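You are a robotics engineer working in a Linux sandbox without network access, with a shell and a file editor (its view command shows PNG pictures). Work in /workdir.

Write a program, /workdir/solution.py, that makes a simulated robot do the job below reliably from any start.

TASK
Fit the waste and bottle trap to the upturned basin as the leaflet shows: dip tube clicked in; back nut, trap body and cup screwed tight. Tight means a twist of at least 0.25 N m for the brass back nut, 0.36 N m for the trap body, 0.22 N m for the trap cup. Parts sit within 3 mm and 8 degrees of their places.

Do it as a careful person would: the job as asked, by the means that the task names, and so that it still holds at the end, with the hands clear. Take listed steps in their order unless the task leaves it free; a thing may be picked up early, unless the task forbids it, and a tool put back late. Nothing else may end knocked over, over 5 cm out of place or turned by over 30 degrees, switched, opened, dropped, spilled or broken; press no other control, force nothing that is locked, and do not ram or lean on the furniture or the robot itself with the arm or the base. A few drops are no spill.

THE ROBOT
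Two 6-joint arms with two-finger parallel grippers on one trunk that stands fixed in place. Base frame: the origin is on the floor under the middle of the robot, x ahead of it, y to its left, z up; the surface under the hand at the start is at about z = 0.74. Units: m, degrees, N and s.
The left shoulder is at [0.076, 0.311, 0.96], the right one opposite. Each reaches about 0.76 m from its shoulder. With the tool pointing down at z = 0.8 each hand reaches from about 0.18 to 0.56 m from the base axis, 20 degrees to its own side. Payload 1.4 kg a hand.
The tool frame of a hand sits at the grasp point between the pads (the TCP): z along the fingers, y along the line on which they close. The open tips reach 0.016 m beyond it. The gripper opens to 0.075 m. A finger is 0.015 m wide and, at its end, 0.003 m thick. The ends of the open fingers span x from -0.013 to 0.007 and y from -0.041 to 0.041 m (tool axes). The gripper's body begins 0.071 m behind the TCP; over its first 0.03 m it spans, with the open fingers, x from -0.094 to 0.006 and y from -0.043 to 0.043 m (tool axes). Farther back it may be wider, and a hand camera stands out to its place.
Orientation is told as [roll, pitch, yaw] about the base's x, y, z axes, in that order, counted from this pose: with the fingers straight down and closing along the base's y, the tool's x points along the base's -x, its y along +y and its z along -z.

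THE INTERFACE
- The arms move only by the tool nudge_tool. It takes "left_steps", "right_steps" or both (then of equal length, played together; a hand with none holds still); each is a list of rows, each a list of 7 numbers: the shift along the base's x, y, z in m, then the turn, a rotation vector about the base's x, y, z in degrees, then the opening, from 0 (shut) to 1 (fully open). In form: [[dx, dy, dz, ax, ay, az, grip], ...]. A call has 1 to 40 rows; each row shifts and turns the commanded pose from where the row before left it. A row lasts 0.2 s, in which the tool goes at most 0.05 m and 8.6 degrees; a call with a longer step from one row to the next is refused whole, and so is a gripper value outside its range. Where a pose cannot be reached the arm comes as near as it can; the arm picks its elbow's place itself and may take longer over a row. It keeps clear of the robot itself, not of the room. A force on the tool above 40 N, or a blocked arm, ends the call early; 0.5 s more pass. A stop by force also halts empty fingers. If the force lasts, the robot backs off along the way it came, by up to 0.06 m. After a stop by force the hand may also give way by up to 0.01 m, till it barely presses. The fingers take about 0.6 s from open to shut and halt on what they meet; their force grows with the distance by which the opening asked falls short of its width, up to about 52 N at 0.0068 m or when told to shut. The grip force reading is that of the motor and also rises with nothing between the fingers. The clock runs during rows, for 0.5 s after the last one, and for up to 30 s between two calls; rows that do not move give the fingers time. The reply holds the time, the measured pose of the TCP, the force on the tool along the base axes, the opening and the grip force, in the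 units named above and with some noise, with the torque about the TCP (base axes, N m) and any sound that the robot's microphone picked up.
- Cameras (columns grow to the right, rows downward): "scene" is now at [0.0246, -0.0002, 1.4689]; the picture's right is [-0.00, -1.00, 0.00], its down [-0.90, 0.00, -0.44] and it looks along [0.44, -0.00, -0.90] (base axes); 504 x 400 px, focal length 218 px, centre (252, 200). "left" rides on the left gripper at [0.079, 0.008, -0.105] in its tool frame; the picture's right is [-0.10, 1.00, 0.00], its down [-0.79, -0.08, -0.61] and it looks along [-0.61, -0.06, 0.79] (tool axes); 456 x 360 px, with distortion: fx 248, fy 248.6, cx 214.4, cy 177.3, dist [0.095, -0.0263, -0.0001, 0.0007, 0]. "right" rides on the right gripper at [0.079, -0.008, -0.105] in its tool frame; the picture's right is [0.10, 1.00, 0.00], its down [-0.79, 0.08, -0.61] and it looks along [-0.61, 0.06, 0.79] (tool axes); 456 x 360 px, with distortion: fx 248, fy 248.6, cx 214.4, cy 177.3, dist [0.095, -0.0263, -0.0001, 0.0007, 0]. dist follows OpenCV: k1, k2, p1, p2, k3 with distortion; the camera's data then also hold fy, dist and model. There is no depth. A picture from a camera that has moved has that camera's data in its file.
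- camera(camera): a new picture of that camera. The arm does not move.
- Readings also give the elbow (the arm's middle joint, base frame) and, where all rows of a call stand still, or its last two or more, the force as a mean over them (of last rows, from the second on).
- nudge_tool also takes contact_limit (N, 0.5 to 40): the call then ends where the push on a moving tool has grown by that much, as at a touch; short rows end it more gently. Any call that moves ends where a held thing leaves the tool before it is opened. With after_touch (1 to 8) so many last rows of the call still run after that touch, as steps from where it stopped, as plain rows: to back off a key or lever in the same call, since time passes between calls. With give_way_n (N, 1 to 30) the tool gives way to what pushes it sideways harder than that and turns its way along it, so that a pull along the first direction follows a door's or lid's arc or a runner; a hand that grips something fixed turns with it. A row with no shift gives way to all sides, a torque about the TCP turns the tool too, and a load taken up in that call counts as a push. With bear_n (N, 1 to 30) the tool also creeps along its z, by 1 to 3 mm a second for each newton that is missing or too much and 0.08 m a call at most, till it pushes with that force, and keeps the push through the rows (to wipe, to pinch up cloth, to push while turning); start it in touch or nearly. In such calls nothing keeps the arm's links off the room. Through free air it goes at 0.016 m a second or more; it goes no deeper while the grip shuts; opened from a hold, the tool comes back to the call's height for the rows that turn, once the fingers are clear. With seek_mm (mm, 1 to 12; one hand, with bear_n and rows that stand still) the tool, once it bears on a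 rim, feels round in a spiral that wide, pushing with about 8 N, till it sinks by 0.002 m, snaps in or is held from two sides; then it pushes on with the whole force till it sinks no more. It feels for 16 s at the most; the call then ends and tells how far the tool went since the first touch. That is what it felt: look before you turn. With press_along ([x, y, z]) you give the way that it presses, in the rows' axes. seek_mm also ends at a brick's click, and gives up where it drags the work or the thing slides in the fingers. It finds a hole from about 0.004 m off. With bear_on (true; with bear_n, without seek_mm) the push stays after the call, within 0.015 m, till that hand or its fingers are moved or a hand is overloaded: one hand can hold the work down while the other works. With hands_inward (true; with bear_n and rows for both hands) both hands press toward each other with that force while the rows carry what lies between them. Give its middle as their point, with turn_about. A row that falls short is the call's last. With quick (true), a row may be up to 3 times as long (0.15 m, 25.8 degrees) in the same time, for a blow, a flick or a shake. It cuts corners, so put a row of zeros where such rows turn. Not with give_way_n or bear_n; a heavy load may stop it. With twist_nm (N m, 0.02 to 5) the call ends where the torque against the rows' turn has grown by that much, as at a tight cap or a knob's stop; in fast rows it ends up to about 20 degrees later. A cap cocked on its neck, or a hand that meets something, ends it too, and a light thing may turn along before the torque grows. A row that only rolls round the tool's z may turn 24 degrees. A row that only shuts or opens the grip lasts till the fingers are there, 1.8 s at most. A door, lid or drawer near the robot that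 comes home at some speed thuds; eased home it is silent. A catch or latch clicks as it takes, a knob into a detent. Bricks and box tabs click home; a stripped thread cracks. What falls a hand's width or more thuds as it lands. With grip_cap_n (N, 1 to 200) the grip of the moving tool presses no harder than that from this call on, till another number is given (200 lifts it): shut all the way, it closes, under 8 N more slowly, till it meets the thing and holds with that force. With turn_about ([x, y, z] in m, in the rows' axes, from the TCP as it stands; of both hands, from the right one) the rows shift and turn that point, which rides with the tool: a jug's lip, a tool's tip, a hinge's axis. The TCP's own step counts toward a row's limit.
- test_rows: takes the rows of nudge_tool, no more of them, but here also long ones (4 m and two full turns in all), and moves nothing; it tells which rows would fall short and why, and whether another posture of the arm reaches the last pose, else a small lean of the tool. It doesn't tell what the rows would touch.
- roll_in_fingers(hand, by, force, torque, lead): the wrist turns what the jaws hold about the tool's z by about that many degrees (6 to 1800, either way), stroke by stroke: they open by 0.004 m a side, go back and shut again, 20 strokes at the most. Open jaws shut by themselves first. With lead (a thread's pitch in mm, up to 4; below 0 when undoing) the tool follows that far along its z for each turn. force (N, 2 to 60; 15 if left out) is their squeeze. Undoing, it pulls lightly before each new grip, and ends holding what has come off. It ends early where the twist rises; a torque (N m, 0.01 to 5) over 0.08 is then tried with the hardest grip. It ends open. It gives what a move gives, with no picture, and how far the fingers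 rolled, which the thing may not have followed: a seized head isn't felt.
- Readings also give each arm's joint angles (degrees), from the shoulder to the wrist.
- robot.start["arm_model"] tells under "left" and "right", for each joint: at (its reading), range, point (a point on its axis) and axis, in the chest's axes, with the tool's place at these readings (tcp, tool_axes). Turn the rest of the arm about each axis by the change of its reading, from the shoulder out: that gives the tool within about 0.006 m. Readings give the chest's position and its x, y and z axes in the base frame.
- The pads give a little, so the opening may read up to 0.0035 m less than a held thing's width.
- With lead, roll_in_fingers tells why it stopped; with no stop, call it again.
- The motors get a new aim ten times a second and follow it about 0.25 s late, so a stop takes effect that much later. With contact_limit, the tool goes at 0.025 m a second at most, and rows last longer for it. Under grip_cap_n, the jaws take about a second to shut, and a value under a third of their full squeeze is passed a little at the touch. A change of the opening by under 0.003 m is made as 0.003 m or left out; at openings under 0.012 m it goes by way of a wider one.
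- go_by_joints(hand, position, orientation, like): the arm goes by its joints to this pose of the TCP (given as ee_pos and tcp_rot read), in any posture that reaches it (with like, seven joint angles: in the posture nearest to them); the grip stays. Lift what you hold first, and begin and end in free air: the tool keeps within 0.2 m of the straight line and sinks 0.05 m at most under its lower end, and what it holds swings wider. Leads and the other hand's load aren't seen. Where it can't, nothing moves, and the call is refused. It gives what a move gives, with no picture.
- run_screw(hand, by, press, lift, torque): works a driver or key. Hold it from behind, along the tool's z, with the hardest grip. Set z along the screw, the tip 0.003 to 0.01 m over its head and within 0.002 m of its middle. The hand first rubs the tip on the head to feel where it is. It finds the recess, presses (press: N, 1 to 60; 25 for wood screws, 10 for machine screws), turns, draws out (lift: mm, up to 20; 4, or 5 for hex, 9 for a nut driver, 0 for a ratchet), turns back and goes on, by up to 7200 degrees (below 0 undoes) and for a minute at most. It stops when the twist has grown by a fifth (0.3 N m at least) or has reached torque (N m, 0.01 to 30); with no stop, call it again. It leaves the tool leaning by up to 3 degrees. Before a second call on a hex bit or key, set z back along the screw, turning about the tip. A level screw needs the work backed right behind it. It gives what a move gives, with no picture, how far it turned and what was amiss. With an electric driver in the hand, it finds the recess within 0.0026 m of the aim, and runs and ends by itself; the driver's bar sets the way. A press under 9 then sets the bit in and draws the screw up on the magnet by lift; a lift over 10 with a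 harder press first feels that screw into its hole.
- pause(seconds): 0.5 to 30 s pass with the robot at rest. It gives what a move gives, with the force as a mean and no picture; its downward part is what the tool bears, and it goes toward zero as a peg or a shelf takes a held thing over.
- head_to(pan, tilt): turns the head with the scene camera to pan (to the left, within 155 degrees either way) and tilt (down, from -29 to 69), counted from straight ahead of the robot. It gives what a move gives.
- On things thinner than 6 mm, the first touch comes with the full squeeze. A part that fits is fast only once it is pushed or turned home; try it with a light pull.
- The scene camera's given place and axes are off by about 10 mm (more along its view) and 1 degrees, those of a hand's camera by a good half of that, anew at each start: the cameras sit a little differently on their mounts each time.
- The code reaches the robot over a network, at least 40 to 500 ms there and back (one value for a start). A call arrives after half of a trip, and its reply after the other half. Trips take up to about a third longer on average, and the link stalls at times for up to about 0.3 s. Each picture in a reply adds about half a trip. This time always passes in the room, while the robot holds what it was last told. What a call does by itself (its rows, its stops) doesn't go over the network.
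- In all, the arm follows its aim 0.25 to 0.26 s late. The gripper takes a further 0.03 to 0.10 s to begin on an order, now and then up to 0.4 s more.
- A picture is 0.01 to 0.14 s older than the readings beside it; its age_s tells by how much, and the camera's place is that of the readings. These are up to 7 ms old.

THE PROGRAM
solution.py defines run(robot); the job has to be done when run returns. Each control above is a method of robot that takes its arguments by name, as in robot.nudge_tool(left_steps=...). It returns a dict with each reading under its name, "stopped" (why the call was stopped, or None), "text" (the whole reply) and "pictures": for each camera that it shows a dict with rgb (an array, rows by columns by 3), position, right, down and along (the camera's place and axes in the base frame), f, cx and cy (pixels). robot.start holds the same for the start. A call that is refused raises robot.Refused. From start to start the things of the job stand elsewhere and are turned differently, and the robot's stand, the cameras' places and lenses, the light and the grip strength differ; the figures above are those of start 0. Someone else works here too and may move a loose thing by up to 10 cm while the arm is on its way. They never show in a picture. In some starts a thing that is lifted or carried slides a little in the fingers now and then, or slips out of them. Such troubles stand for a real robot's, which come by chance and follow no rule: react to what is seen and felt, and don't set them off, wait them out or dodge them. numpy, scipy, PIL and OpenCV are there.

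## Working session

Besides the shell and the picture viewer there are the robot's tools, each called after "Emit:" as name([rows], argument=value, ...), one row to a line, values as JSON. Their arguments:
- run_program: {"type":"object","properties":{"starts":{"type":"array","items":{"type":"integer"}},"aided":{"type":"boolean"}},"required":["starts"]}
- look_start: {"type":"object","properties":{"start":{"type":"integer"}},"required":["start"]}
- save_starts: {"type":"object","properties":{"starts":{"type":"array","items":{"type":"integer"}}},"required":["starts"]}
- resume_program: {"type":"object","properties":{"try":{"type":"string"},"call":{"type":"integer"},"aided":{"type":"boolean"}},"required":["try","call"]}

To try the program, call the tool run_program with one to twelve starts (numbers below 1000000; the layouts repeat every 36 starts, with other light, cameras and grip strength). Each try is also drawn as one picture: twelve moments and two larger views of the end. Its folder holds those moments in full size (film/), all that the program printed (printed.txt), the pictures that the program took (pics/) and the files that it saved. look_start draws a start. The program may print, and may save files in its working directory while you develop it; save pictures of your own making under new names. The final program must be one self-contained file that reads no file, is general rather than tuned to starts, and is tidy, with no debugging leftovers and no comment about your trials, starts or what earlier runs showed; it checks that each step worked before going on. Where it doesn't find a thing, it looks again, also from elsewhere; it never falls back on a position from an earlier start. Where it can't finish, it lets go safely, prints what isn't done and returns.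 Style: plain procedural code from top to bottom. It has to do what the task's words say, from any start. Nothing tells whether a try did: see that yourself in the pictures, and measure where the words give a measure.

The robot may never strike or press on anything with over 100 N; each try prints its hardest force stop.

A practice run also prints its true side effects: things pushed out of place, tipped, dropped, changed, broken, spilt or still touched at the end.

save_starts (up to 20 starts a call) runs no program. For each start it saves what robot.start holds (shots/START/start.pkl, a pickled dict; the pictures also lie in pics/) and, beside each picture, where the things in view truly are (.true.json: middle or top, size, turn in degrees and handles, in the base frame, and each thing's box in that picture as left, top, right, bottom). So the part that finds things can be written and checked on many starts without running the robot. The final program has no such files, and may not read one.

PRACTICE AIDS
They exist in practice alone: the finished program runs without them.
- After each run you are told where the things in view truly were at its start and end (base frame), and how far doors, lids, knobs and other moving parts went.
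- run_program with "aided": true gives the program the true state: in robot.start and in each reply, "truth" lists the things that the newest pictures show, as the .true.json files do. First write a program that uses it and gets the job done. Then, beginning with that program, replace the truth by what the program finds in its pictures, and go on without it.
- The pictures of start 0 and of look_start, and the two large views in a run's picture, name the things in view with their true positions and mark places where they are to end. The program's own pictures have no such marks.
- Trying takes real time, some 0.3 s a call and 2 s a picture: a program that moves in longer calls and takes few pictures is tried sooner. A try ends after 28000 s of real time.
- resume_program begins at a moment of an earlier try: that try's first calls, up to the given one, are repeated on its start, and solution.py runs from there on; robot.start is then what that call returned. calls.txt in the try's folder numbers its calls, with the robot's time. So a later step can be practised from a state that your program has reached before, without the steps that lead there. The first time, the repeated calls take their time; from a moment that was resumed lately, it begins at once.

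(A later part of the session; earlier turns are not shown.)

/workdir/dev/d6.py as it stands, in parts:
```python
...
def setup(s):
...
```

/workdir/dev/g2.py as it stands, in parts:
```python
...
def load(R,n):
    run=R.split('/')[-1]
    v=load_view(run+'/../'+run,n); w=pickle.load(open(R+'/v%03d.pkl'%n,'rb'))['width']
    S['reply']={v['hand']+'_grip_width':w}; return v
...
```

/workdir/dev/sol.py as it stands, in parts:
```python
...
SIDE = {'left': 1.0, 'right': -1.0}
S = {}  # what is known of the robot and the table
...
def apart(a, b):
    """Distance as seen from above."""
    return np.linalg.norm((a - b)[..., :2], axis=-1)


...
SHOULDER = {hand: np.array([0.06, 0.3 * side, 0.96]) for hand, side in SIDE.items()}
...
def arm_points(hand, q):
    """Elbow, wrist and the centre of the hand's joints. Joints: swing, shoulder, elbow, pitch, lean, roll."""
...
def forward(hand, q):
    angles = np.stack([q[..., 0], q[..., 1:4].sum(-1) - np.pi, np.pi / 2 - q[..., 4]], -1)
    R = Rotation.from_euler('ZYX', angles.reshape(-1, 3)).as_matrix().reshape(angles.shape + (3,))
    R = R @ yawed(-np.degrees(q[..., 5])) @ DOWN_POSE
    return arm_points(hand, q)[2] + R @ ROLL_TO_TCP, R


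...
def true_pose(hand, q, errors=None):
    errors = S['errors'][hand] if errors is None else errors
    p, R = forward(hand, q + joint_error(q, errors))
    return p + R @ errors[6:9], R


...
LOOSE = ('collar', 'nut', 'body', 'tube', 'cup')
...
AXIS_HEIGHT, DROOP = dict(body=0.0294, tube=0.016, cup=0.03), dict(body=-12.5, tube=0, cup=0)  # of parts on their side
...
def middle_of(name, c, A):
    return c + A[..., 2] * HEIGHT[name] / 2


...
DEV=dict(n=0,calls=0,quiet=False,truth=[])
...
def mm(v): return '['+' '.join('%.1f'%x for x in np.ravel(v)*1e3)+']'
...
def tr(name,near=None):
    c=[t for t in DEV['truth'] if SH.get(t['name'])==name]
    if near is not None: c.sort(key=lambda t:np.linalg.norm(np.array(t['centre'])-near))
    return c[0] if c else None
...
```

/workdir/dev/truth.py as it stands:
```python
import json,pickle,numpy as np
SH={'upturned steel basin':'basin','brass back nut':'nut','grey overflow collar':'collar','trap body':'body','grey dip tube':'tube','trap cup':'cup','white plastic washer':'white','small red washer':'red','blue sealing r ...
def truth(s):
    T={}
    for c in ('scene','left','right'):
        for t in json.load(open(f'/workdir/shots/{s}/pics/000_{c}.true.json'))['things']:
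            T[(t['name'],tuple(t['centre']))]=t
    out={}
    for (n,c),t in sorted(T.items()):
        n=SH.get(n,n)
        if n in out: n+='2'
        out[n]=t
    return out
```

```bash
cd /workdir; cat dev/show.py | head -20; python3 dev/show.py 072_start0 3 1 230 54 55 57 60 61 68; sed -n '182,194p' runs/072_start6/calls.txt | cut -c1-140
```

```text
# show.py run cols scale half n1 n2 ... : pictures with fits (upright); half=0 -> whole picture
import sys,pickle,cv2,numpy as np,os,glob
run=sorted(glob.glob('/workdir/runs/'+sys.argv[1]+'*'))[-1];cols=int(sys.argv[2]);sc=float(sys.argv[3]);hw=int(sys.argv[4]);F=[]
if os.path.exists(run+'/fits.pkl'):
    with open(run+'/fits.pkl','rb') as f:
        while True:
            try:F.append(pickle.load(f))
            except EOFError:break
ims=[]
for a in sys.argv[5:]:
    raw=a.endswith('r');n=int(a.rstrip('r'));d=pickle.load(open(run+'/v%03d.pkl'%n,'rb'))
    im=cv2.resize(d['pic']['rgb'][:,:,::-1],None,fx=sc,fy=sc,interpolation=cv2.INTER_CUBIC);im=(255*(im/255.)**0.8).astype(np.uint8);mid=np.array([214,160.]);txt='%d %s'%(n,d['tag'])
    for k,name,c,A,fit,px,w in F:
        if k==n and len(px):
            mid=px.mean(0);txt+=' %s %.2f'%(name,fit)
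            for p,u in zip(px,w):
                if abs(p).max()<2000 and not raw: cv2.circle(im,tuple(np.round(((p+0.5)*sc-0.5)*8).astype(int)),7 if sc>1.6 else 4,(0,255,0) if u>0.25 else (0,0,255),-1,cv2.LINE_AA,3)
    if hw:
        x=int(np.clip(mid[0],0,455)*sc);y=int(np.clip(mid[1],0,359)*sc);h=int(hw*sc);im=cv2.copyMakeBorder(im,h,h,h,h,0)[y:y+2*h,x:x+2*h]
    if d['hand']!='scene': im=im[::-1,::-1].copy()
182 452.6 s nudge_tool
183 452.7 s camera
184 454.8 s nudge_tool
185 454.9 s camera
186 460.6 s nudge_tool
187 465.4 s nudge_tool
188 470.2 s nudge_tool
189 475.0 s nudge_tool
190 479.9 s nudge_tool
191 484.8 s nudge_tool
192 489.6 s nudge_tool
193 494.4 s nudge_tool
194 496.8 s nudge_tool
```

View /workdir/dev/z.png

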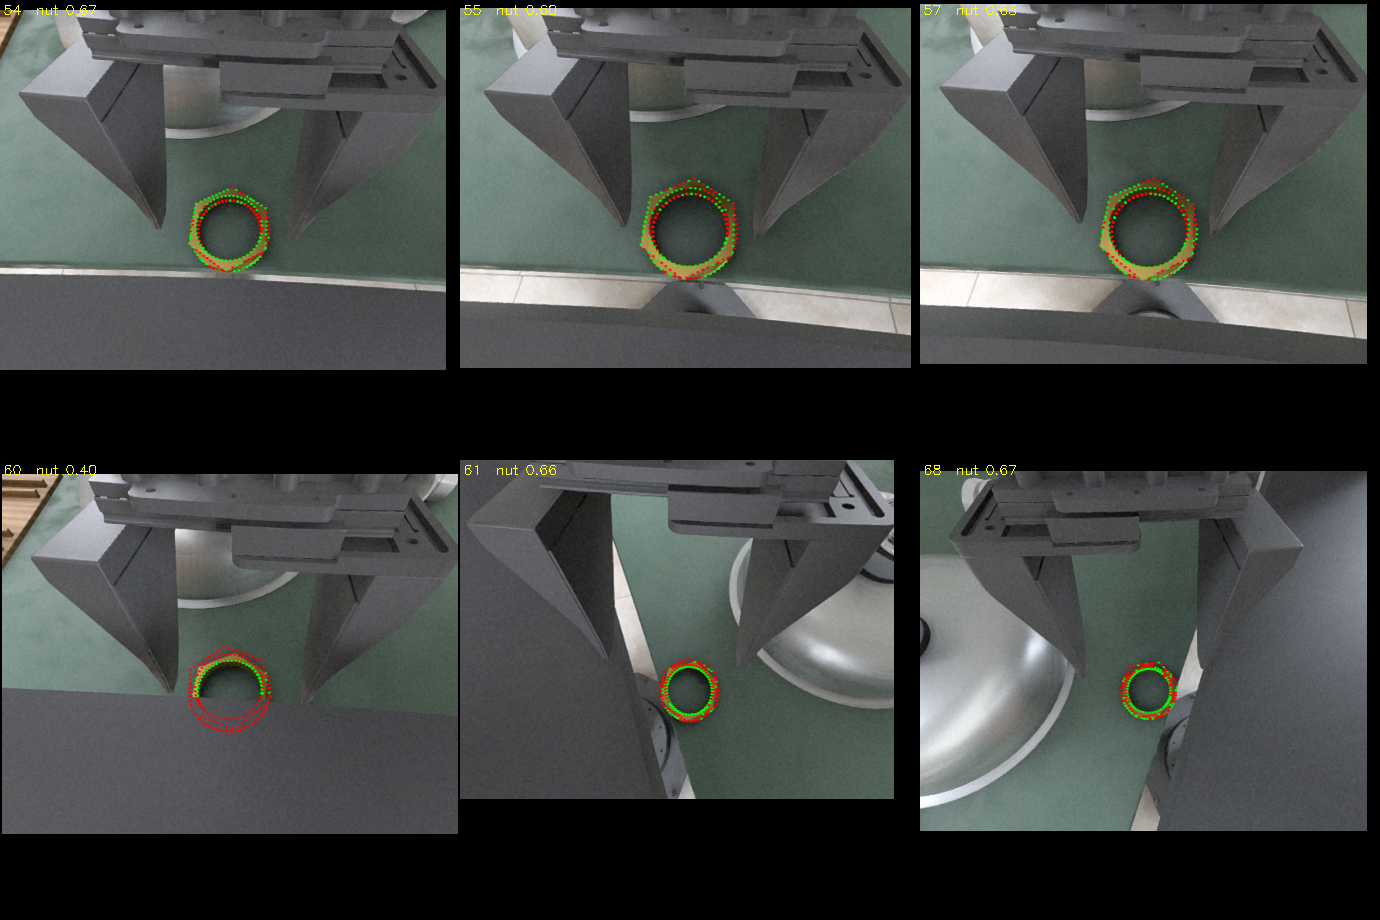

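```bash
cd /workdir; grep -n "def locate" -A62 src/s2_vision.py | cut -d- -f2- | cut -c1-170; grep -n "def off_table" -A16 src/s2_vision.py | cut -d- -f2-; python3 dev/show.py 072_start6 3 0.9 0 64 65 66 67 68 69; ls runs/072_start6/film | head -14 | tr '\n' ' '
```

```text
274:def locate(view, name, poses, span, loose, others, shape=None):
    """The best fit of a part's outline near the poses in which it is expected."""
    shape, depths = shape or SHAPE[name], (1,) if loose[2] < 0.002 else 1 + loose[2] * np.array([-5, 0, 5])
    cues = dict(blue=view['cool'] - view['warm'], rubber=-view['light'], red=view['warm'], nut=view['warm'] - view['cool'])
    cue = cues.get(name, view['light'] * 0.3)
    if name in ('red', 'blue'):
        view = dict(view, **edge_maps(cue * 96))
    if 'off' in view:
        cue = view['off'].clip(0, 2) * 0.1
    starts = search(view, shape, poses, span, depths, cue, others)
    starts += [(starts[-1][0], c, A) for c, A in poses[:3 if len(depths) == 1 else 1]]
    fits = [dict(refine(view, shape, c, A, loose, others), score=score) for score, c, A in starts]
    for fit in fits:
        fit['agreement'] = agreement(view, shape, fit['c'], fit['A'])
    fit = max(fits, key=lambda f: f['match'] + f['agreement'] + 0.4 * f['score'])
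    show_fit(view, name, fit)  # dev
    return fit


def find_bore(view, c, span, deep):
    """The waste's bore, a dark disc, near where it is expected. deep: by how much its distance may be off."""
    a = np.arange(48) * np.pi / 24
    spokes, away = np.c_[np.cos(a), np.sin(a), 0 * a], np.linalg.norm(c - view['eye'])
    rim, n = flatten(view, c + BORE * spokes, np.cross(UP, spokes), spokes)
    middle, light = rim.mean(0), np.log(cv2.GaussianBlur(view['grey'], (0, 0), 0.7) + 8)
    m = int(span * view['f'][0] / away) + 1
    shifts, scales = np.stack(combine(*[range(-m, m + 1)] * 2), 1)[:, None], 1 + np.linspace(-6, 6, 5) * deep
    scores = []
    for scale in scales:
        px, within = middle + shifts + (rim - middle) * scale, middle + shifts + (rim - middle) * 0.5
        inner, core = sample(light, px - 1.5 * n), sample(light, within)
        rough = abs(np.c_[inner, core] - np.percentile(core, 30, 1)[:, None]).clip(0, 0.5)
        step = (sample(light, px + 1.5 * n) - inner).clip(None, 0.8) * sample(view['free'], px)
        scores.append(step.mean(1) - (rough * sample(view['free'], np.hstack([px, within]))).mean(1))
    k, i = np.unravel_index(np.argmax(scores), np.shape(scores))
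    c = view['eye'] + ray(view, project(view, c) + shifts[i, 0]) * away / scales[k]
    steps = np.arange(-3.5, 3.55, 0.1)
    for _ in range(2):
        rim, n = flatten(view, c + BORE * spokes, np.cross(UP, spokes), spokes)
        free = sample(view['free'], rim) > 0.99
        if free.sum() < 12:
            return dict(c=c, match=0, whole=0)
        rim, n = rim[free], n[free]
        grey = sample(view['grey'] ** 2.2, rim[:, None] + steps[:, None] * n[:, None], cv2.INTER_CUBIC)
        dark = grey[:, 5:15].mean(1, keepdims=True).clip(np.median(grey[:, 5:15]))
        bright = grey[:, 49:57].mean(1, keepdims=True)
        bright = bright.clip(None, np.percentile(bright, 35))
        off = steps[((grey > (dark + bright) / 2) & (steps > -2.45)).argmax(1)] - 0.05
        J, along = slopes(view, c + BORE * spokes[free], n, c)[:, :3], unit(c - view['eye'])
        d = least_squares(lambda d: np.r_[J @ d / 1000 - off, 0.5 * (along @ (c + d / 1000 - view['eye']) - away) / deep],
                          np.zeros(3), loss='cauchy', f_scale=0.25)
        c = c + d.x / 1000
    good = abs(d.fun[:-1]) < 0.5
    contrast = min(1, np.max(scores) / free.mean() / 0.3)
    fit = dict(c=c, A=np.eye(3), match=contrast * good.sum() / max(free.sum(), 24), whole=good.sum() / len(spokes))
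    show_fit(view, 'bore', dict(fit, dbg=(rim, good)))  # dev
    return fit


def off_table(view, area):
    """How far each pixel's tint is from the green of the table: 1 and more on things. area: where the table may be."""
    tint = np.dstack([view['warm'], view['cool']])
    green = area & (tint.sum(2) < np.percentile(tint.sum(2)[area], 25))
333:def off_table(view, area):
    """How far each pixel's tint is from the green of the table: 1 and more on things. area: where the table may be."""
    tint = np.dstack([view['warm'], view['cool']])
    green = area & (tint.sum(2) < np.percentile(tint.sum(2)[area], 25))
    usual = np.median(tint[green], 0)
    for _ in range(3):
        weight = cv2.GaussianBlur(green.astype(np.float32), (0, 0), 14)[..., None]
        local = (cv2.GaussianBlur(tint * green[..., None], (0, 0), 14) + 0.01 * usual) / (weight + 0.01)
        off = ((tint - np.minimum(local, usual + 0.1)) / [0.1, 0.16]).max(2)
        green = area & (cv2.erode((off < 0.6).astype(np.uint8), np.ones((3, 3))) > 0)
    return off.astype(np.float32)


# ---------------------------------------------------------------- hand cameras and the arms' errors

FINGER = np.array([(-38.6, 0, -30.6), (-18.9, 0, 0), (-5.9, 0, 14.8), (-2.4, 0, 15.6), (6, 1.5, 19.3),
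                   (7.4, 6.3, -14.1), (8.7, 12.6, -32.9), (10.3, 19.5, -54), (14.5, 16.7, -64.5)]) / 1000
00_0s.png 01_36s.png 02_74s.png 03_104s.png 04_155s.png 05_222s.png 06_314s.png 07_444s.png 08_604s.png 09_683s.png 10_807s.png 11_912s.png 
```

View /workdir/dev/z.png

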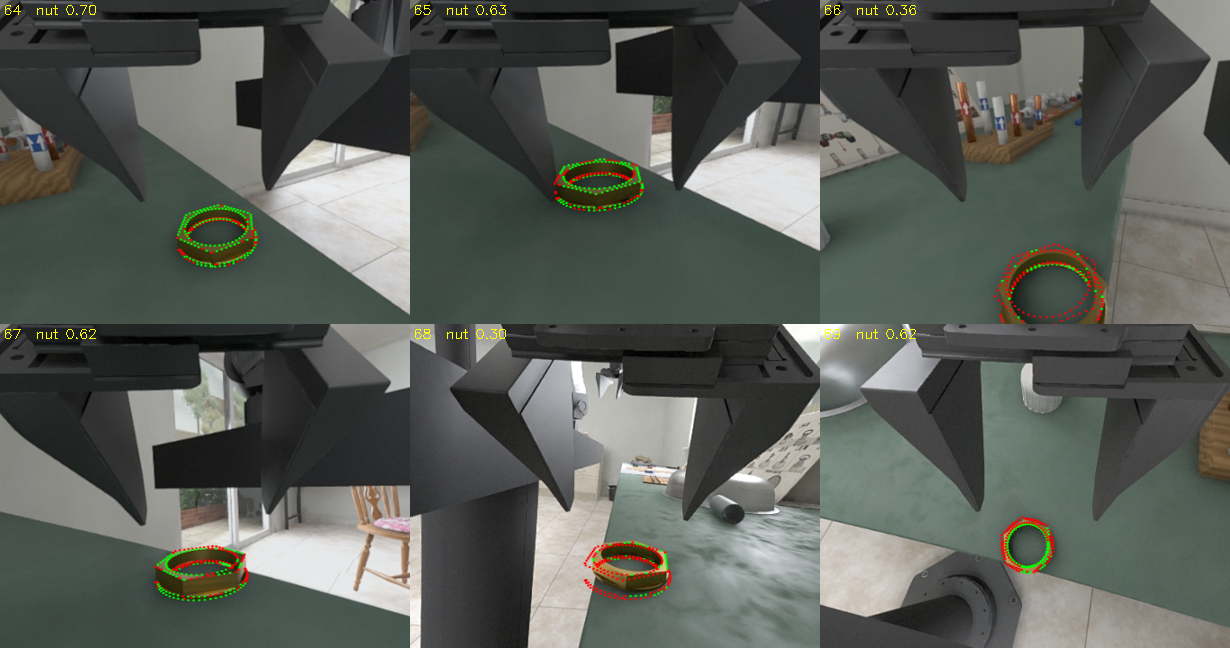

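```bash
cd /workdir/dev; cat > h1.py <<'E'
from sol import *
import pickle
for n in (64,65,66,67):
    d=pickle.load(open('/workdir/runs/072_start6/v%03d.pkl'%n,'rb')); S.update({k:v for k,v in d['state'].items() if v is not None})
    h=d['hand'];q=d['q']; print(n,h,np.degrees(q).round(1),mm(forward(h,q)[0]),mm(true_pose(h,q)[0]),mm(arm_points(h,q).ravel()))
print(np.degrees(S['errors']['left'][:6]).round(1),np.degrees(S['errors']['left'][9:12]).round(1))
s,_=pickle.load(open('/workdir/runs/072_start6/state_194.pkl','rb')); print(s['reply']['text'][:900])
E
python3 h1.py; grep -n "def agreement" -A16 ../src/s2_vision.py | cut -d- -f2-; sed -n '/^def learn/,$p' ../src/s2_vision.py
```

```text
64 left [-63.8  62.   51.4  33.7 115.5  41.3] [285.2 -260.8 825.4] [286.0 -240.4 808.4] [171.7 72.9 1084.0 281.4 -150.3 1042.0 299.1 -186.4 979.8]
65 left [-64.3  74.4  34.7  45.4 118.7  48.8] [274.6 -263.3 782.0] [273.7 -239.9 766.4] [178.9 52.8 1031.0 287.7 -173.5 1007.4 301.5 -202.2 940.6]
66 left [-73.2  64.3  45.   32.9  82.8 -10.5] [252.1 -291.8 834.4] [256.4 -267.2 813.4] [134.5 53.2 1074.6 207.0 -187.2 1050.4 220.1 -230.7 992.0]
67 left [-60.   74.8  31.6  51.6 140.1  68.4] [267.3 -262.5 814.6] [265.8 -242.4 798.4] [197.2 61.9 1029.1 323.1 -156.3 1017.3 336.9 -180.3 948.7]
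[ 0.8  2.9 -2.5  6.2 -1.1 -0.2] [-0.5 -0.3  2.2]
t: 496.8
left_ee_pos: [0.2424, -0.2408, 0.8022]
left_tcp_rot: [-7.2, -32.9, -115.4]
left_contact_force: [-7.3, 16.5, 0.4]
left_mean force: [-5.51, 12.96, -0.04]
left_wrist_torque: [-0.15, 0.04, -0.04]
left_grip_width: 0.07
left_grip_force: 0.1
left_joint angles: [66.0, 76.2, 0.0, 24.8, 62.1, 60.6, -47.1]
left_elbow: [0.1719, 0.048, 1.023]
right_ee_pos: [0.1502, -0.4925, 1.036]
right_tcp_rot: [0.5, -9.6, -64.8]
right_contact_force: [0.2, 0.4, 0.3]
right_mean force: [0.0, -0.1, -0.18]
right_wrist_torque: [0.0, -0.01, -0.01]
right_grip_width: 0.0752
right_grip_force: 0.1
right_joint angles: [-65.3, -10.6, 0.0, 100.4, 80.6, 89.4, -0.5]
right_elbow: [0.048, -0.274, 1.219]
left joints allow a turn about the tool's z of: [70.0, 0.0]
chest position: [-0.0001, 0.0002, 0.9601]
chest axes: [[1.0, 0.0, 0.0], [0.0, 1.0, 0.0], [0.0, 0.0, 1.0]]
head pan, tilt: [0.0, 55.0]
stops so far: 1, the hardest a
230:def agreement(view, shape, c, A):
    """How well a shape covers what is not table there, and nothing else: 1 at best, or where the table is not read."""
    if 'off' not in view:
        return 1.0
    covered, free = shadow(view, shape, c, A), view['free'] > 0
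    core = (cv2.erode(covered, np.ones((3, 3))) > 0) & free
    around = (cv2.dilate(covered, np.ones((17, 17))) > cv2.dilate(covered, np.ones((5, 5)))) & free
    thing, bare = view['off'] > 1, view['bare']
    gain = thing[core & bare].sum() - thing[around & bare].sum() + 0.6 * (core & ~bare).sum()
    return gain / max(core.sum(), 0.3 * covered.sum(), 10)


def search(view, shape, poses, span, depths, cue, others):
    """Slide an outline over the picture; cue is a map that is high on the thing. Gives the best (score, c, A)."""
    cue = cv2.GaussianBlur(cue, (0, 0), 1.2)
    rise = np.dstack([cv2.Sobel(cue, cv2.CV_32F, *d, scale=1 / 8) for d in ((1, 0), (0, 1))])
    rise /= np.sqrt((rise * rise).sum(2, keepdims=True) + 0.02 ** 2)
def learn(view, label, point, level, trust, normal=None):
    """Keep a sighting of a point at a known height, and fit the arms' errors to all sightings.

    Sightings with the same label are of the same point; normal is a direction that is truly vertical.
    A picture tells a direction better than a distance; trust (0 to 1) is how well it tells that.
    Gives the point in the corrected frame.
    """
    away = np.linalg.norm(point - view['eye'])
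    far, trust = max(1, away / 0.14), min(1, trust)
    weights = 1 / (0.0006 * far), trust ** 4 / (0.001 * far ** 2), trust ** 2 / (0.008 * far)
    upright = np.zeros(3) if normal is None else normal @ view['R']
    per_pixel = away ** 2 / (view['f'][0] * BORE) * (level == WASTE_TOP)
    S['sightings'].append((view['hand'], view['q'], (point - view['p']) @ view['R'], (point - view['eye']) @ view['R'] / away,
                           upright, label, level, per_pixel, *weights))
    hands, qs, points, rays, normals, labels, levels, per_pixel, across, along, steady = map(np.array, zip(*S['sightings']))
    same = (labels[:, None] == labels).astype(float)

    def compare(u):
        X, R, anchors = np.zeros_like(points), np.zeros((len(points), 3, 3)), [u]
        for hand, errors in zip(SIDE, u.reshape(2, -1) * ERROR_SCALE):
            mine, home = hands == hand, np.radians([-15 * SIDE[hand], 15, 110, 55, 90, 0])
            p, R1 = true_pose(hand, np.vstack([qs[mine], home]), errors)
            X[mine], R[mine] = p[:-1] + apply(R1[:-1], (points - rays * per_pixel[:, None] * errors[12])[mine]), R1[:-1]
            anchors.append((p[-1] - forward(hand, home)[0]) / 0.004)
        X, d = X - levels[:, None] * UP, apply(R, rays)
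        W = across[:, None, None] * np.eye(3) + (along - across)[:, None, None] * d[:, None] * d[:, :, None]
        M = (W @ W)[:, :2]
        shared = np.linalg.solve(np.tensordot(same, M[..., :2], 1), (same @ apply(M, X))[..., None])[..., 0]
        miss = X - np.c_[shared, 0 * levels]
        off = np.c_[apply(W, miss), apply(R, normals)[:, :2] * steady[:, None]].ravel()
        back = d[-1] * (miss[-1] @ d[-1]) / (1 + (0.0018 * along[-1]) ** 2)
        return np.concatenate(anchors + [off / (1 + (off / 2.5) ** 2) ** 0.25]), X[-1] + level * UP - back

    u = np.concatenate([S['errors'][hand] / ERROR_SCALE for hand in SIDE])
    u = least_squares(lambda u: compare(u)[0], u, max_nfev=8).x
    S['errors'] = dict(zip(SIDE, u.reshape(2, -1) * ERROR_SCALE))
    return compare(u)[1]
```

```bash
cd /workdir; grep -E "^==|plan|screwing|TROUBLE|OFF|!!|tight" runs/072_start2/log.txt | awk '/== tube/{exit} 1' | grep -v "twist$" | cut -c1-120 | head -32; echo ...; awk '/== tube/{f=1} f' runs/072_start2/log.txt | cut -c1-140 | head -24
```

```text
== first rubber call 31 t86
 plan first rubber left cost 1/0 tilt 25 hd -31
== collar call 62 t170
 plan collar right cost 32/15 tilt 56 hd -6
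 TROUBLE the collar does not go down
== retry collar call 84 t245
 TROUBLE the collar does not go down
== retry collar call 96 t273
== second rubber call 116 t320
 plan second rubber left cost 2/1 tilt 25 hd -53
== white call 146 t400
 plan white left cost 1/0 tilt 25 hd -32
== nut call 171 t461
 plan nut right cost 0/0 tilt 20 hd -5
 screwing nut 1.4 right tilt 25 from 96 to -23
   !! c339 right hand out of reach, approached as far as the arm can: row 1 (row 1: the arm can't take that pose from th
  tight after 1376 z 843.7 free [0.1  0.14 0.18] higher 0.0
== red call 342 t898
 plan red left cost 5/4 tilt 25 hd -61
== body call 387 t1042
 plan body right cost 13/11 tilt -46 hd -65 -> [460.0 -260.0] up
 plan body right cost 1/0 tilt 25 hd -1
 screwing body 5.6 right tilt 30 from 84 to -5
   !! c587 right hand out of reach, approached as far as the arm can: row 1 (row 1: the arm can't take that pose from th
  tight after 1220 z 861.7 free [0.13 0.16 0.19] higher 0.0
...
== tube call 590 t1555
 plan tube right cost 54/48 tilt 46 hd -22 -> [500.0 -260.0] up
  seen 121 tube 0.63 0.95 raw z 756.6 lean 89.7 [734.1 -89.1 756.6] {off -1 -10 0 y-94/175}
  seen 122 tube 0.49 0.76 raw z 757.0 lean 89.5 [744.6 -83.0 757.0] {off -13 -7 0 y87/176}
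  bad width 0.0
  bad width 0.0
 TROUBLE the fingers missed the tube
== retry tube call 607 t1622
 plan tube right cost 53/47 tilt 46 hd -22 -> [500.0 -260.0] up
  NOT seen 123 tube 0.12 0.16 None {off -16 -56 0 y-93/176}
 find again tube
  seen 124 tube 0.42 0.60 raw z 760.1 lean 88.0 [749.9 -34.2 760.1] {off -2 -3 0 y-93/173}
 plan tube right cost 131/124 tilt 55 hd -27 -> [500.0 -260.0] up
  NOT seen 125 tube 0.29 0.75 None {off -2 -3 0 y-93/173}
 find again tube
   way score -0.005
  seen 126 tube 0.57 0.56 raw z 750.9 lean 88.7 [681.8 -25.4 750.9] {off -0 -6 0 y-93/-4}
 plan tube right cost 140/134 tilt 52 hd -25 -> [500.0 -260.0] up
  seen 127 tube 0.61 0.76 raw z 755.7 lean 89.3 [755.9 -37.3 755.7] {off 0 -10 0 y-93/176}
  seen 128 tube 0.44 0.79 raw z 755.2 lean 88.6 [756.2 -35.1 755.2] {off -5 -6 0 y-94/175}
    OFF [3.9 -1.6 17.3] [ 0.5  1.4  1.4 -1.4  1.4 -0.7]
 TROUBLE the hand does not get down to the tube
== retry tube call 627 t1683
 plan tube right cost 142/136 tilt 58 hd -26 -> [500.0 -260.0] up
```

```bash
cd /workdir; awk '/== first/{f=1} /== collar/{exit} f' runs/072_start4/log.txt | grep -vE "^==" | cut -c1-110 | head -42; echo; awk '/== blue/{f=1} f' runs/072_start4/log.txt | cut -c1-130 | head -36
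```

```text
 plan first rubber right cost 4/0 tilt 35 hd -1
  seen 15 first rubber 0.44 1.00 raw z 761.6 lean 2.9 [273.9 302.7 754.8] {off 1 5 1 y-115/69}
 plan first rubber right cost 6/0 tilt 40 hd -1
  seen 16 first rubber 0.74 1.00 raw z 757.1 lean 1.0 [273.3 297.5 755.4] {off 0 -1 1 y-115/68}
  seen 17 first rubber 0.74 1.00 raw z 756.3 lean 1.0 [269.7 298.6 754.7] {off -3 1 1 y-115/69}
  held 18 0.52 [-1.6 0.9 -1.7] tip 1.9 w 45.8 
  held 19 0.65 [0.9 -1.0 0.5] tip 1.5 w 45.8 
  waste 19 right 0.94 0.94 [-5.3 -0.9 -1.4] z 871.2 raw 870.2 b 0.07
    truly {0 -3 879 t1 y-151}
  held 20 0.58 [-0.1 0.0 0.2] tip 0.2 w 45.8 
  waste 20 right 0.00 0.00 [0.0 0.0 0.0] z 871.2 raw 870.8 b 0.07
    spy 21 lined {0 -3 880 t1 y-151} foot 880.1
  held 22 0.39 [11.1 15.2 7.4] tip 19.4 w 57.9 
 TROUBLE the first rubber caught on the waste
  held 23 0.45 [-18.7 -8.3 -5.9] tip 6.2 w 57.9 
  held 24 0.41 [-2.3 -0.9 2.3] tip 1.3 w 57.9 
  waste 24 right 0.94 0.94 [3.4 0.8 0.9] z 872.1 raw 872.7 b 0.07
    truly {1 -13 884 t15 y-150}
  held 25 0.39 [-1.9 -1.0 2.8] tip 0.0 w 57.9 
  waste 25 right 0.19 0.19 [0.0 0.0 0.0] z 872.1 raw 865.5 b 0.07
    spy 26 lined {-2 -14 883 t15 y-150} foot 887.8
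    lowered, held up 3.3 w 57.9
    lowered, held up 7.9 w 57.9
 TROUBLE the first rubber does not go down
  held 27 0.43 [-1.9 -0.4 3.0] tip 0.6 w 57.9 
  held 28 0.36 [-1.9 0.1 2.3] tip 0.3 w 57.9 
  waste 28 right 1.00 1.00 [-0.0 0.6 -1.0] z 871.1 raw 869.6 b 0.08
    truly {-11 -19 883 t15 y-150}
  held 29 0.35 [-2.1 -1.1 2.9] tip 1.3 w 57.9 
  waste 29 right 0.17 0.23 [0.0 0.0 0.0] z 871.1 raw 872.2 b 0.08
    truly {-15 -19 881 t15 y-150}
  held 30 0.33 [-2.2 -0.5 3.0] tip 0.6 w 57.9 
  waste 30 right 0.17 0.29 [0.0 0.0 0.0] z 871.1 raw 873.4 b 0.08
    spy 31 lined {-19 -22 881 t15 y-150} foot 887.6
    lowered, held up 4.9 w 57.9
 TROUBLE the first rubber does not go down
  held 32 0.35 [-2.0 0.1 3.2] tip 0.6 w 57.9 
  held 33 0.31 [-2.3 -0.5 3.3] tip 0.1 w 57.9 
  waste 33 right 0.96 0.96 [0.7 0.3 0.6] z 871.7 raw 871.0 b 0.08
    truly {-23 -25 882 t15 y-150}
  held 34 0.33 [-2.2 -0.6 3.4] tip 0.2 w 57.9 
  waste 34 right 0.14 0.21 [0.0 0.0 0.0] z 871.7 raw 869.9 b 0.08

== blue call 1034 t2788
 plan blue left cost 11/1 tilt -30 hd 56 -> [260.0 120.0] up
  seen 224 blue 0.96 1.00 raw z 752.0 lean 1.7 [413.4 380.7 753.1] {off -4 -4 -1 y-115/69}
  seen 225 blue 0.97 1.00 raw z 751.3 lean 0.7 [413.2 380.7 752.7] {off -4 -4 -1 y-115/69}
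    OFF [2.5 2.4 1.2] [-0.3 -1.   1.4 -1.4  0.8 -0.8]
  held 226 0.96 [0.1 0.1 0.2] tip 0.4 w 33.9 
   way score -0.007
  held 227 0.88 [0.2 0.1 0.2] tip 3.9 w 33.9 
 plan blue right cost 26/17 tilt 45 hd 0
  seen 228 blue 0.82 1.00 raw z 740.2 lean 0.1 [258.9 124.6 740.1] {off -3 2 0 y129/65}
  seen 229 blue 0.87 1.00 raw z 739.9 lean 0.4 [256.9 125.1 739.9] {off -5 2 -0 y129/65}
  held 230 0.94 [0.3 -0.0 -1.0] tip 1.3 w 33.4 
    viewpoint [-40.0 0.0 24.0] hidden 0.00 slant 61
  held 231 0.96 [0.0 -0.0 -0.1] tip 0.1 w 33.4 
  stack 231 0.65 279 [0.8 0.8 0.9] raw [0.1 0.2 1.1] lean 0.5
    truly {-2 -1 958 t1 y99}
  held 232 0.91 [-0.0 0.0 -0.1] tip 1.5 w 33.4 
  stack 232 0.60 201 [0.4 0.8 1.0] raw [0.3 0.5 1.0] lean 0.3
    spy 233 lined {2 -4 929 t21 y99} foot 959.3
 TROUBLE the blue did not go over
== retry blue call 1087 t2955
  held 234 0.08 [12.6 3.9 0.6] tip 13.9 w 33.3 unseen
 TROUBLE the blue slipped out of the fingers
== retry blue call 1089 t2957
  stack 235 0.62 299 [-0.9 -1.4 -1.3] raw [-0.6 -1.3 -1.4] lean 0.2
 seated blue 235 False 0.37 [9.9 0.9 -3.0] lean 2.0 {2 -4 929 t21 y98} (np.float32(-0.05188942), np.float32(-0.1803999))
  stack 236 0.62 377 [-0.1 -2.1 -0.3] raw [0.1 -3.1 -1.1] lean 0.9
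 seated blue 236 False 0.06 [2.3 -5.4 12.3] lean 1.6 {2 -4 929 t21 y98} None
  stack 237 0.62 348 [0.5 -0.6 -0.4] raw [1.3 -0.3 -1.6] lean 0.6
 seated blue 237 False 0.22 [3.6 -8.5 14.6] lean 2.6 {2 -4 929 t21 y98} None
 find again blue
  seen 238 blue 0.68 1.00 raw z 922.3 lean 22.4 [615.8 -154.5 922.3] {off -3 -0 -5 y98/0}
 plan blue right cost 11/2 tilt 40 hd 2
  seen 239 blue 0.87 1.00 raw z 927.0 lean 20.6 [614.0 -158.4 927.0] {off -5 -4 -0 y98/18}
  seen 240 blue 0.82 1.00 raw z 928.6 lean 20.6 [614.2 -155.2 928.6] {off -4 -1 1 y98/18}
   !! c1110 stopped in row 10 (right hand): the held thing left the tool
```

```bash
cd /workdir; python3 dev/show.py 072_start4 4 1.4 120 19 20 22 24 232 233r 238 240; awk '/== blue/{f=1} f' runs/072_start4/log.txt | cut -c1-110 | sed -n '37,41p'
```

```text
  held 241 0.05 [16.1 -11.7 7.6] tip 36.1 w 36.5 unseen
 TROUBLE the blue slipped out of the fingers
== retry blue call 1111 t3014
  stack 242 0.60 298 [-0.5 1.8 1.8] raw [0.3 2.7 1.6] lean 0.3
 seated blue 242 False 0.03 [-1.1 -1.9 -3.0] lean 0.3 {0 5 929 t20 y98} None
```

View /workdir/dev/z.png

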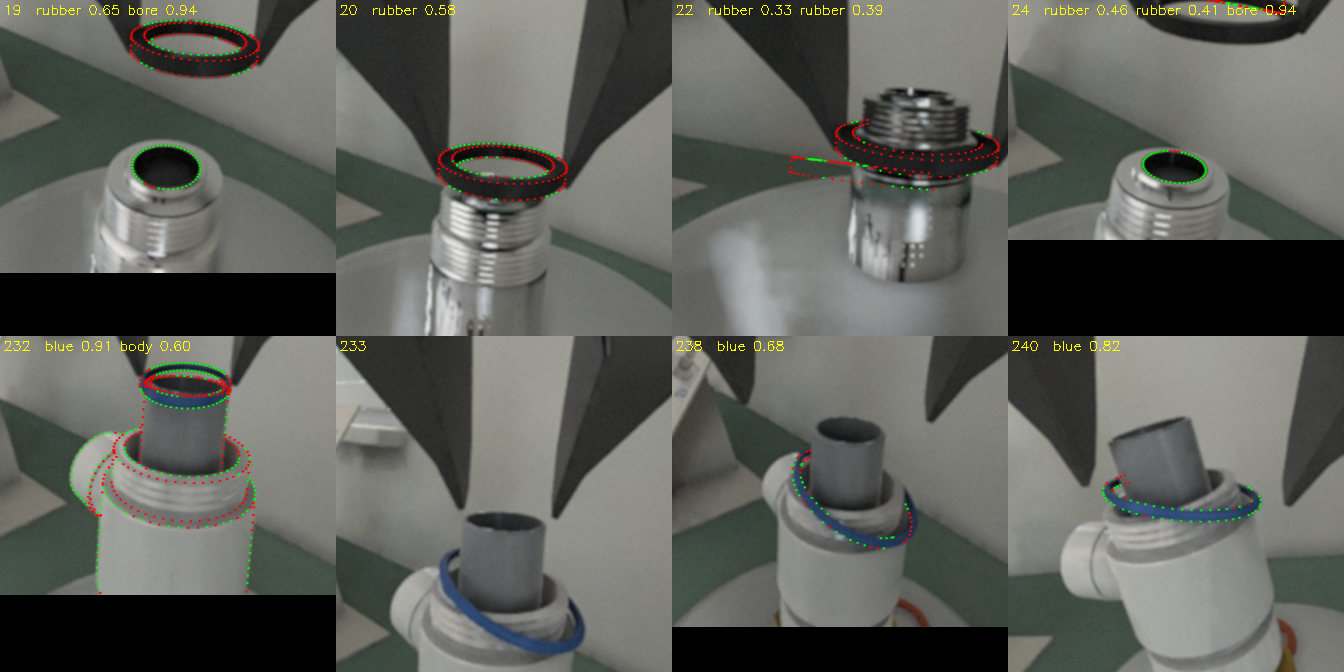

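```bash
cd /workdir/dev; cat d6.py; cat ../dev/ed.py | head -30
```

```text
import sys,glob; sys.path.insert(0,'/workdir/dev')
from sol import *
import sol
from truth import truth
def setup(s):
    T=truth(s); S.clear(); S.update(things={},held={},fitted=[],failed=[],errors={h:np.zeros(12) for h in SIDE}); th=S['things']
    A=yawed(T['white']['yaw']); S['board']=(np.r_[T['white']['centre'][:2],TABLE]+A[:,1]*ROW,A)
    for k,pl in ON_BOARD.items(): th[k]=at_height(S['board'][0]+A[:,:2]@pl,RAIL_TOP),np.eye(3)
    th['basin']=th['waste']=(np.r_[T['basin']['centre'][:2],WASTE_TOP],np.eye(3))
    for n in LOOSE:
        if n not in T: continue
        c=np.array(T[n]['centre']); y=T[n]['yaw']
        if n=='tube': th[n]=lying_at(n,c,y+90)
        elif n=='body': th[n]=lying_at(n,c-yawed(y)[:,0]*0.0142,y-90)
        else: th[n]=at_height(c-yawed(y)[:,0]*0.0115*(n=='collar'),TABLE),yawed(y)
    S['clutter']=[(np.ones(GRID.shape[:2]),0.8)]; S['edge']=(GRID[...,0]-0.2).clip(0)*(GRID[...,1]>-0.5)*(GRID[...,0]<0.62)
if __name__=='__main__':
  for s in map(int,sys.argv[1:]):
    setup(s); out=[]; t0=time.time()
    for key in SEAT:
        if key not in S['things']: out.append(key+':?'); continue
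        o=''
        for k in range(4):
            L=[]; sol.say=lambda *a:L.extend(a)
            try: g,place=plan_move(key)
            except RuntimeError: o+='X'; break
            w=L[3].split(); o+='%s%s@%s'%(g['hand'][0].upper(),w[1].split('/')[0],w[3])
            if not place: break
            o+='~' if is_lying(place[1]) else '^'; S['things'][key]=tuple(place)
        out.append(key[:3]+':'+o); S['things'].pop(key)
    print(s,*out,'%.0fs'%(time.time()-t0))
def sub(f,a,b,n=1):
    f='/workdir/src/'+f if '/' not in f else f
    s=open(f).read(); assert a in s,(f,a[:80]); open(f,'w').write(s.replace(a,b) if n==0 else s.replace(a,b,n))
def cut(f,name,new):
    """replace a whole top-level def"""
    import re
    f='/workdir/src/'+f.split('/')[-1]; s=open(f).read(); m=re.search(r'^def %s\(.*?(?=^\n\n(?=\S)|\Z)'%name,s,re.S|re.M); assert m,name
    open(f,'w').write(s[:m.start()]+(new.strip('\n')+'\n' if new else '')+s[m.end()+(0 if new else 2):])
```

```bash
cd /workdir/dev; nproc; cat > h2.py <<'E'
from d6 import *
for s in range(36):
    setup(s); th=S['things']; b=th['basin'][0]
    d=lambda k:'%2.0f/%2.0f'%tuple(100*apart(th[k][0] if k not in DROOP or k=='cup' else middle_of(k,*th[k]),SHOULDER[h]) for h in SIDE) if k in th else '  ?  '
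    print('%2d'%s,'B',d('basin'),'|',*[k[0]+d(k) for k in ('first rubber','red','blue')],'|',*[k[:2]+d(k) for k in LOOSE])
E
python3 h2.py
```

```text
2
 0 B 44/50 | f30/64 r39/72 b40/81 | co57/30 nu34/33 bo62/43 tu75/31 cu84/43
 1 B 52/57 | f52/76 r60/85 b60/92 | co64/29 nu74/60 bo79/38 tu78/48 cu63/47
 2 B 52/51 | f48/72 r55/82 b51/86 | co88/71 nu84/41 bo72/47 tu74/67 cu91/52
 3 B 50/47 | f42/64 r47/74 b43/79 | co79/44 nu92/50 bo62/29 tu88/41 cu93/67
 4 B 72/58 | f21/64 r31/67 b37/77 | co80/32 nu66/20 bo84/46 tu52/36 cu45/25
 5 B 54/58 | f40/71 r49/80 b49/88 | co37/46 nu84/52 bo63/42 tu80/34 cu71/41
 6 B 45/61 | f32/75 r42/82 b46/91 | co51/34 nu61/23 bo68/60 tu50/44 cu61/43
 7 B 52/45 | f31/52 r39/59 b38/68 | co90/42 nu77/53 bo92/50 tu70/39 cu81/45
 8 B 49/44 | f21/59 r31/62 b36/72 | co72/56 nu53/19 bo67/20 tu85/32 cu83/46
 9 B 43/54 | f24/68 r34/73 b40/83 | co39/30 nu61/25 bo59/40 tu75/53 cu66/64
10 B 45/42 | f28/52 r35/61 b33/69 | co56/17 nu70/19 bo65/29 tu84/38 cu67/42
11 B 41/46 | f21/62 r30/70 b32/79 | co58/31 nu54/19 bo79/33 tu66/46 cu78/49
12 B 48/54 | f32/71 r42/74 b49/84 | co68/31 nu72/50 bo28/47 tu87/63 cu61/40
13 B 46/55 | f32/72 r42/79 b46/88 | co82/71 nu74/45 bo68/50 tu53/23 cu78/40
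14 B 49/47 | f31/62 r40/70 b42/79 | co90/63 nu77/39 bo62/32 tu78/58 cu68/24
15 B 43/50 | f28/65 r36/74 b37/82 | co83/47 nu82/57 bo71/27 tu75/64 cu70/44
16 B 50/51 | f36/70 r46/77 b49/86 | co75/46 nu71/24 bo50/24 tu73/35 cu62/38
17 B 48/63 | f34/74 r43/83 b46/91 | co62/48 nu71/40 bo74/71 tu52/33 cu77/64
18 B 48/55 | f31/67 r40/74 b43/83 | co64/34 nu80/37 bo64/48 tu77/60 cu85/52
19 B 51/61 | f30/65 r39/73 b41/82 | co62/40 nu74/38 bo67/55 tu58/47 cu86/57
20 B 44/50 | f32/64 r40/73 b41/81 | co54/26 nu77/25 bo61/37 tu73/50 cu71/34
21 B 47/57 | f28/71 r38/76 b43/86 | co24/54 nu67/26 bo77/71 tu81/45 cu77/59
22 B 33/54 | f26/71 r36/79 b39/87 | co55/41 nu64/20 bo62/56 tu68/31 cu79/64
23 B 54/56 | f40/71 r49/80 b50/88 | co78/70 nu85/46 bo35/46 tu61/36 cu91/70
24 B 44/48 | f30/68 r40/72 b46/82 | co89/48 nu83/52 bo71/67 tu74/38 cu77/58
25 B 42/53 | f25/66 r35/73 b37/82 | co60/44 nu71/38 bo69/23 tu51/29 cu76/61
26 B 49/52 | f41/72 r50/81 b51/89 | co62/33 nu79/34 bo71/44 tu85/66 cu86/55
27 B 50/54 | f29/65 r39/72 b41/81 | co59/31 nu75/30 bo80/43 tu68/49 cu84/66
28 B 48/47 | f24/57 r34/63 b36/72 | co76/34 nu74/24 bo61/27 tu71/43 cu85/49
29 B 45/49 | f25/61 r34/67 b37/77 | co56/22 nu61/32 bo67/50 tu72/42 cu77/28
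30 B 52/44 | f37/60 r42/70 b38/75 | co43/27 nu76/60 bo78/27 tu81/46 cu63/20
31 B 42/53 | f37/73 r45/83 b45/89 | co68/21 nu69/65 bo68/32 tu58/22 cu70/52
32 B 39/51 | f27/71 r37/77 b42/86 | co54/22 nu54/34 bo78/42 tu65/34 cu72/53
33 B 43/54 | f29/70 r38/79 b39/86 | co51/27 nu70/21 bo34/35 tu64/53 cu66/40
34 B 49/42 | f33/60 r43/66 b46/76 | co79/61 nu61/18 bo84/47 tu69/37 cu71/22
35 B 49/38 | f33/51 r39/60 b37/68 | co63/20 nu83/30 bo73/27 tu94/45 cu76/40
```

```bash
cd /workdir; python3 dev/show.py 072_start2 3 1.0 0 121 122 123; cd dev; cat > h1.py <<'E'
from sol import *
import pickle
for n in (121,122,123):
    d=pickle.load(open('/workdir/runs/072_start2/v%03d.pkl'%n,'rb')); S.update({k:v for k,v in d['state'].items() if v is not None}); DEV['truth']=d['truth']
    h=d['hand'];q=d['q']; print(n,h,np.degrees(q).round(1),mm(true_pose(h,q)[0]),tr('tube')['centre'],d['width'])
E
python3 h1.py
```

```text
121 right [15.2 65.1 59.2 13.  70.8 32.9] [636.6 -69.4 790.1] [0.696, -0.076, 0.756] 0.0487
122 right [13.  73.3 47.1 16.6 69.4 31.8] [662.1 -84.8 772.5] [0.713, -0.074, 0.756] 0.0487
123 right [14.6 66.3 54.2 15.9 69.9 32.4] [647.6 -71.7 802.8] [0.716, -0.025, 0.756] 0.0496
```

View /workdir/dev/z.png

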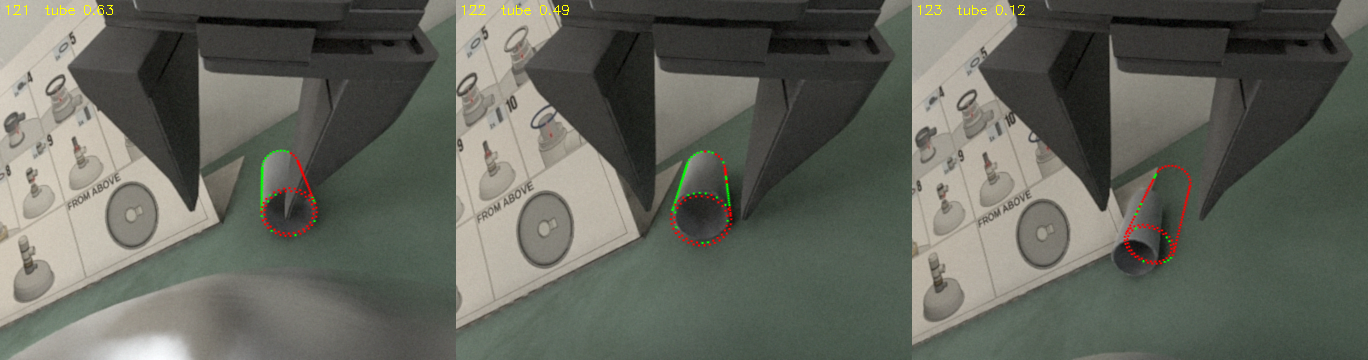

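```bash
cd /workdir; awk '/== red/{f=1} /screwing body/{exit} f' runs/072_start4/log.txt | grep -vE "^==|seen|way score" | cut -c1-105 | head -64
```

```text
 plan red right cost 12/3 tilt 45 hd -2
  held 151 0.50 [-2.4 -0.0 -1.5] tip 0.8 w 23.8 
  held 152 0.45 [-1.8 -0.1 2.6] tip 0.7 w 23.8 
  stack 152 0.56 88 [-0.7 1.3 -0.6] raw [-0.8 1.2 -0.6] lean 0.3
    truly {-3 -3 880 t2 y-140}
  held 153 0.43 [-3.9 0.9 0.3] tip 9.5 w 23.8 
  stack 153 0.58 106 [0.0 1.8 1.9] raw [0.0 1.8 1.9] lean 0.2
    spy 154 lined {-4 -5 880 t8 y-140} foot 883.9
    spy 155 red {-3 -4 872 t8 y-140} foot 870.0
    pinched 41.0
    pinched 41.0
  stack 156 0.50 100 [-0.4 -2.8 -1.9] raw [-0.1 -2.6 -2.2] lean 0.3
 seated red 156 True 0.59 [-1.3 -1.4 0.7] lean 2.1 {0 1 870 t0 y-139} 
 plan body right cost 28/1 tilt 30 hd -58 -> [405.1 -5.1] lying
  held 159 0.41 [-0.2 -2.1 2.8] tip 1.3 w 33.4 
  held 160 0.35 [1.2 -0.7 -2.1] tip 0.8 w 33.4 
 plan body left cost 7/0 tilt 40 hd -4 -> [380.0 20.0] up
  held 163 0.75 [0.9 0.5 4.2] tip 3.6 w 50.9 
  held 164 0.79 [-0.5 0.0 -0.2] tip 0.6 w 50.9 
 plan body right cost 6/0 tilt 40 hd 10
  held 167 0.60 [-1.7 0.6 -0.2] tip 0.9 w 50.9 
    viewpoint [-10.0 -60.0 24.0] hidden 0.00 slant 50
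  held 168 0.52 [0.1 -0.0 -0.0] tip 0.1 w 50.9 
  stack 168 0.40 49 [-1.2 0.1 0.1] raw [-0.9 0.7 -0.5] lean 0.3
    truly {2 -17 907 t0 y-66}
  held 169 0.54 [0.0 -0.0 0.0] tip 0.0 w 50.9 
  stack 169 0.70 22 [0.0 0.0 0.0] raw [1.3 2.4 2.4] lean 0.4
    spy 170 lined {3 -17 907 t1 y-66} foot 874.0
    spy 171 on 4.9 {-3 -19 907 t1 y-78} foot 872.4
    spy 172 turned {-19 -6 907 t0 y-121} foot 869.1
  held 173 0.64 [0.2 -0.1 -0.3] tip 0.2 w 50.9 
    pulled up 10.4 of 13.2
 TROUBLE the body did not catch its thread
  held 174 0.66 [-0.0 0.0 -0.1] tip 0.0 w 50.9 
    viewpoint [-10.0 -60.0 24.0] hidden 0.00 slant 51
  held 175 0.53 [0.1 -0.0 0.0] tip 0.1 w 50.9 
  stack 175 0.44 66 [1.3 0.7 0.0] raw [0.6 -0.4 1.1] lean 0.3
    truly {6 -15 909 t2 y-65}
  held 176 0.54 [2.4 -0.0 -2.4] tip 2.6 w 50.9 
  stack 176 0.52 17 [0.0 0.0 0.0] raw [0.2 2.1 1.4] lean 0.5
    spy 177 lined {6 -14 908 t0 y-65} foot 875.0
    spy 178 on 4.5 {4 -12 906 t1 y-77} foot 872.1
    spy 179 turned {-5 -10 905 t2 y-127} foot 868.0
  held 180 0.64 [-0.1 -0.2 0.2] tip 0.2 w 50.9 
    pulled up 7.3 of 11.9
 TROUBLE the body did not catch its thread
  held 181 0.64 [-0.0 -0.0 0.0] tip 0.0 w 50.9 
    viewpoint [-20.0 -60.0 24.0] hidden 0.00 slant 54
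  held 182 0.52 [0.0 0.0 0.1] tip 0.1 w 50.9 
  stack 182 0.49 72 [-0.1 -1.0 -0.0] raw [0.0 -0.8 -0.1] lean 0.5
    truly {1 -20 908 t2 y-66}
  held 183 0.55 [2.1 -0.2 -2.3] tip 2.3 w 50.9 
  stack 183 0.51 9 [0.0 0.0 0.0] raw [0.2 2.5 1.9] lean 0.6
    truly {4 -18 907 t1 y-66}
  held 184 0.51 [-0.0 0.0 0.2] tip 0.1 w 50.9 
  stack 184 0.43 13 [0.0 0.0 0.0] raw [-0.0 3.1 2.1] lean 0.6
    spy 185 lined {3 -18 907 t0 y-66} foot 874.9
    spy 186 on 2.9 {-2 -16 904 t1 y-77} foot 870.5
    spy 187 turned {-9 -11 903 t0 y-131} foot 866.1
  held 188 0.60 [-0.1 -0.5 -0.1] tip 0.5 w 50.9 
    pulled up 2.3 of 11.0
```

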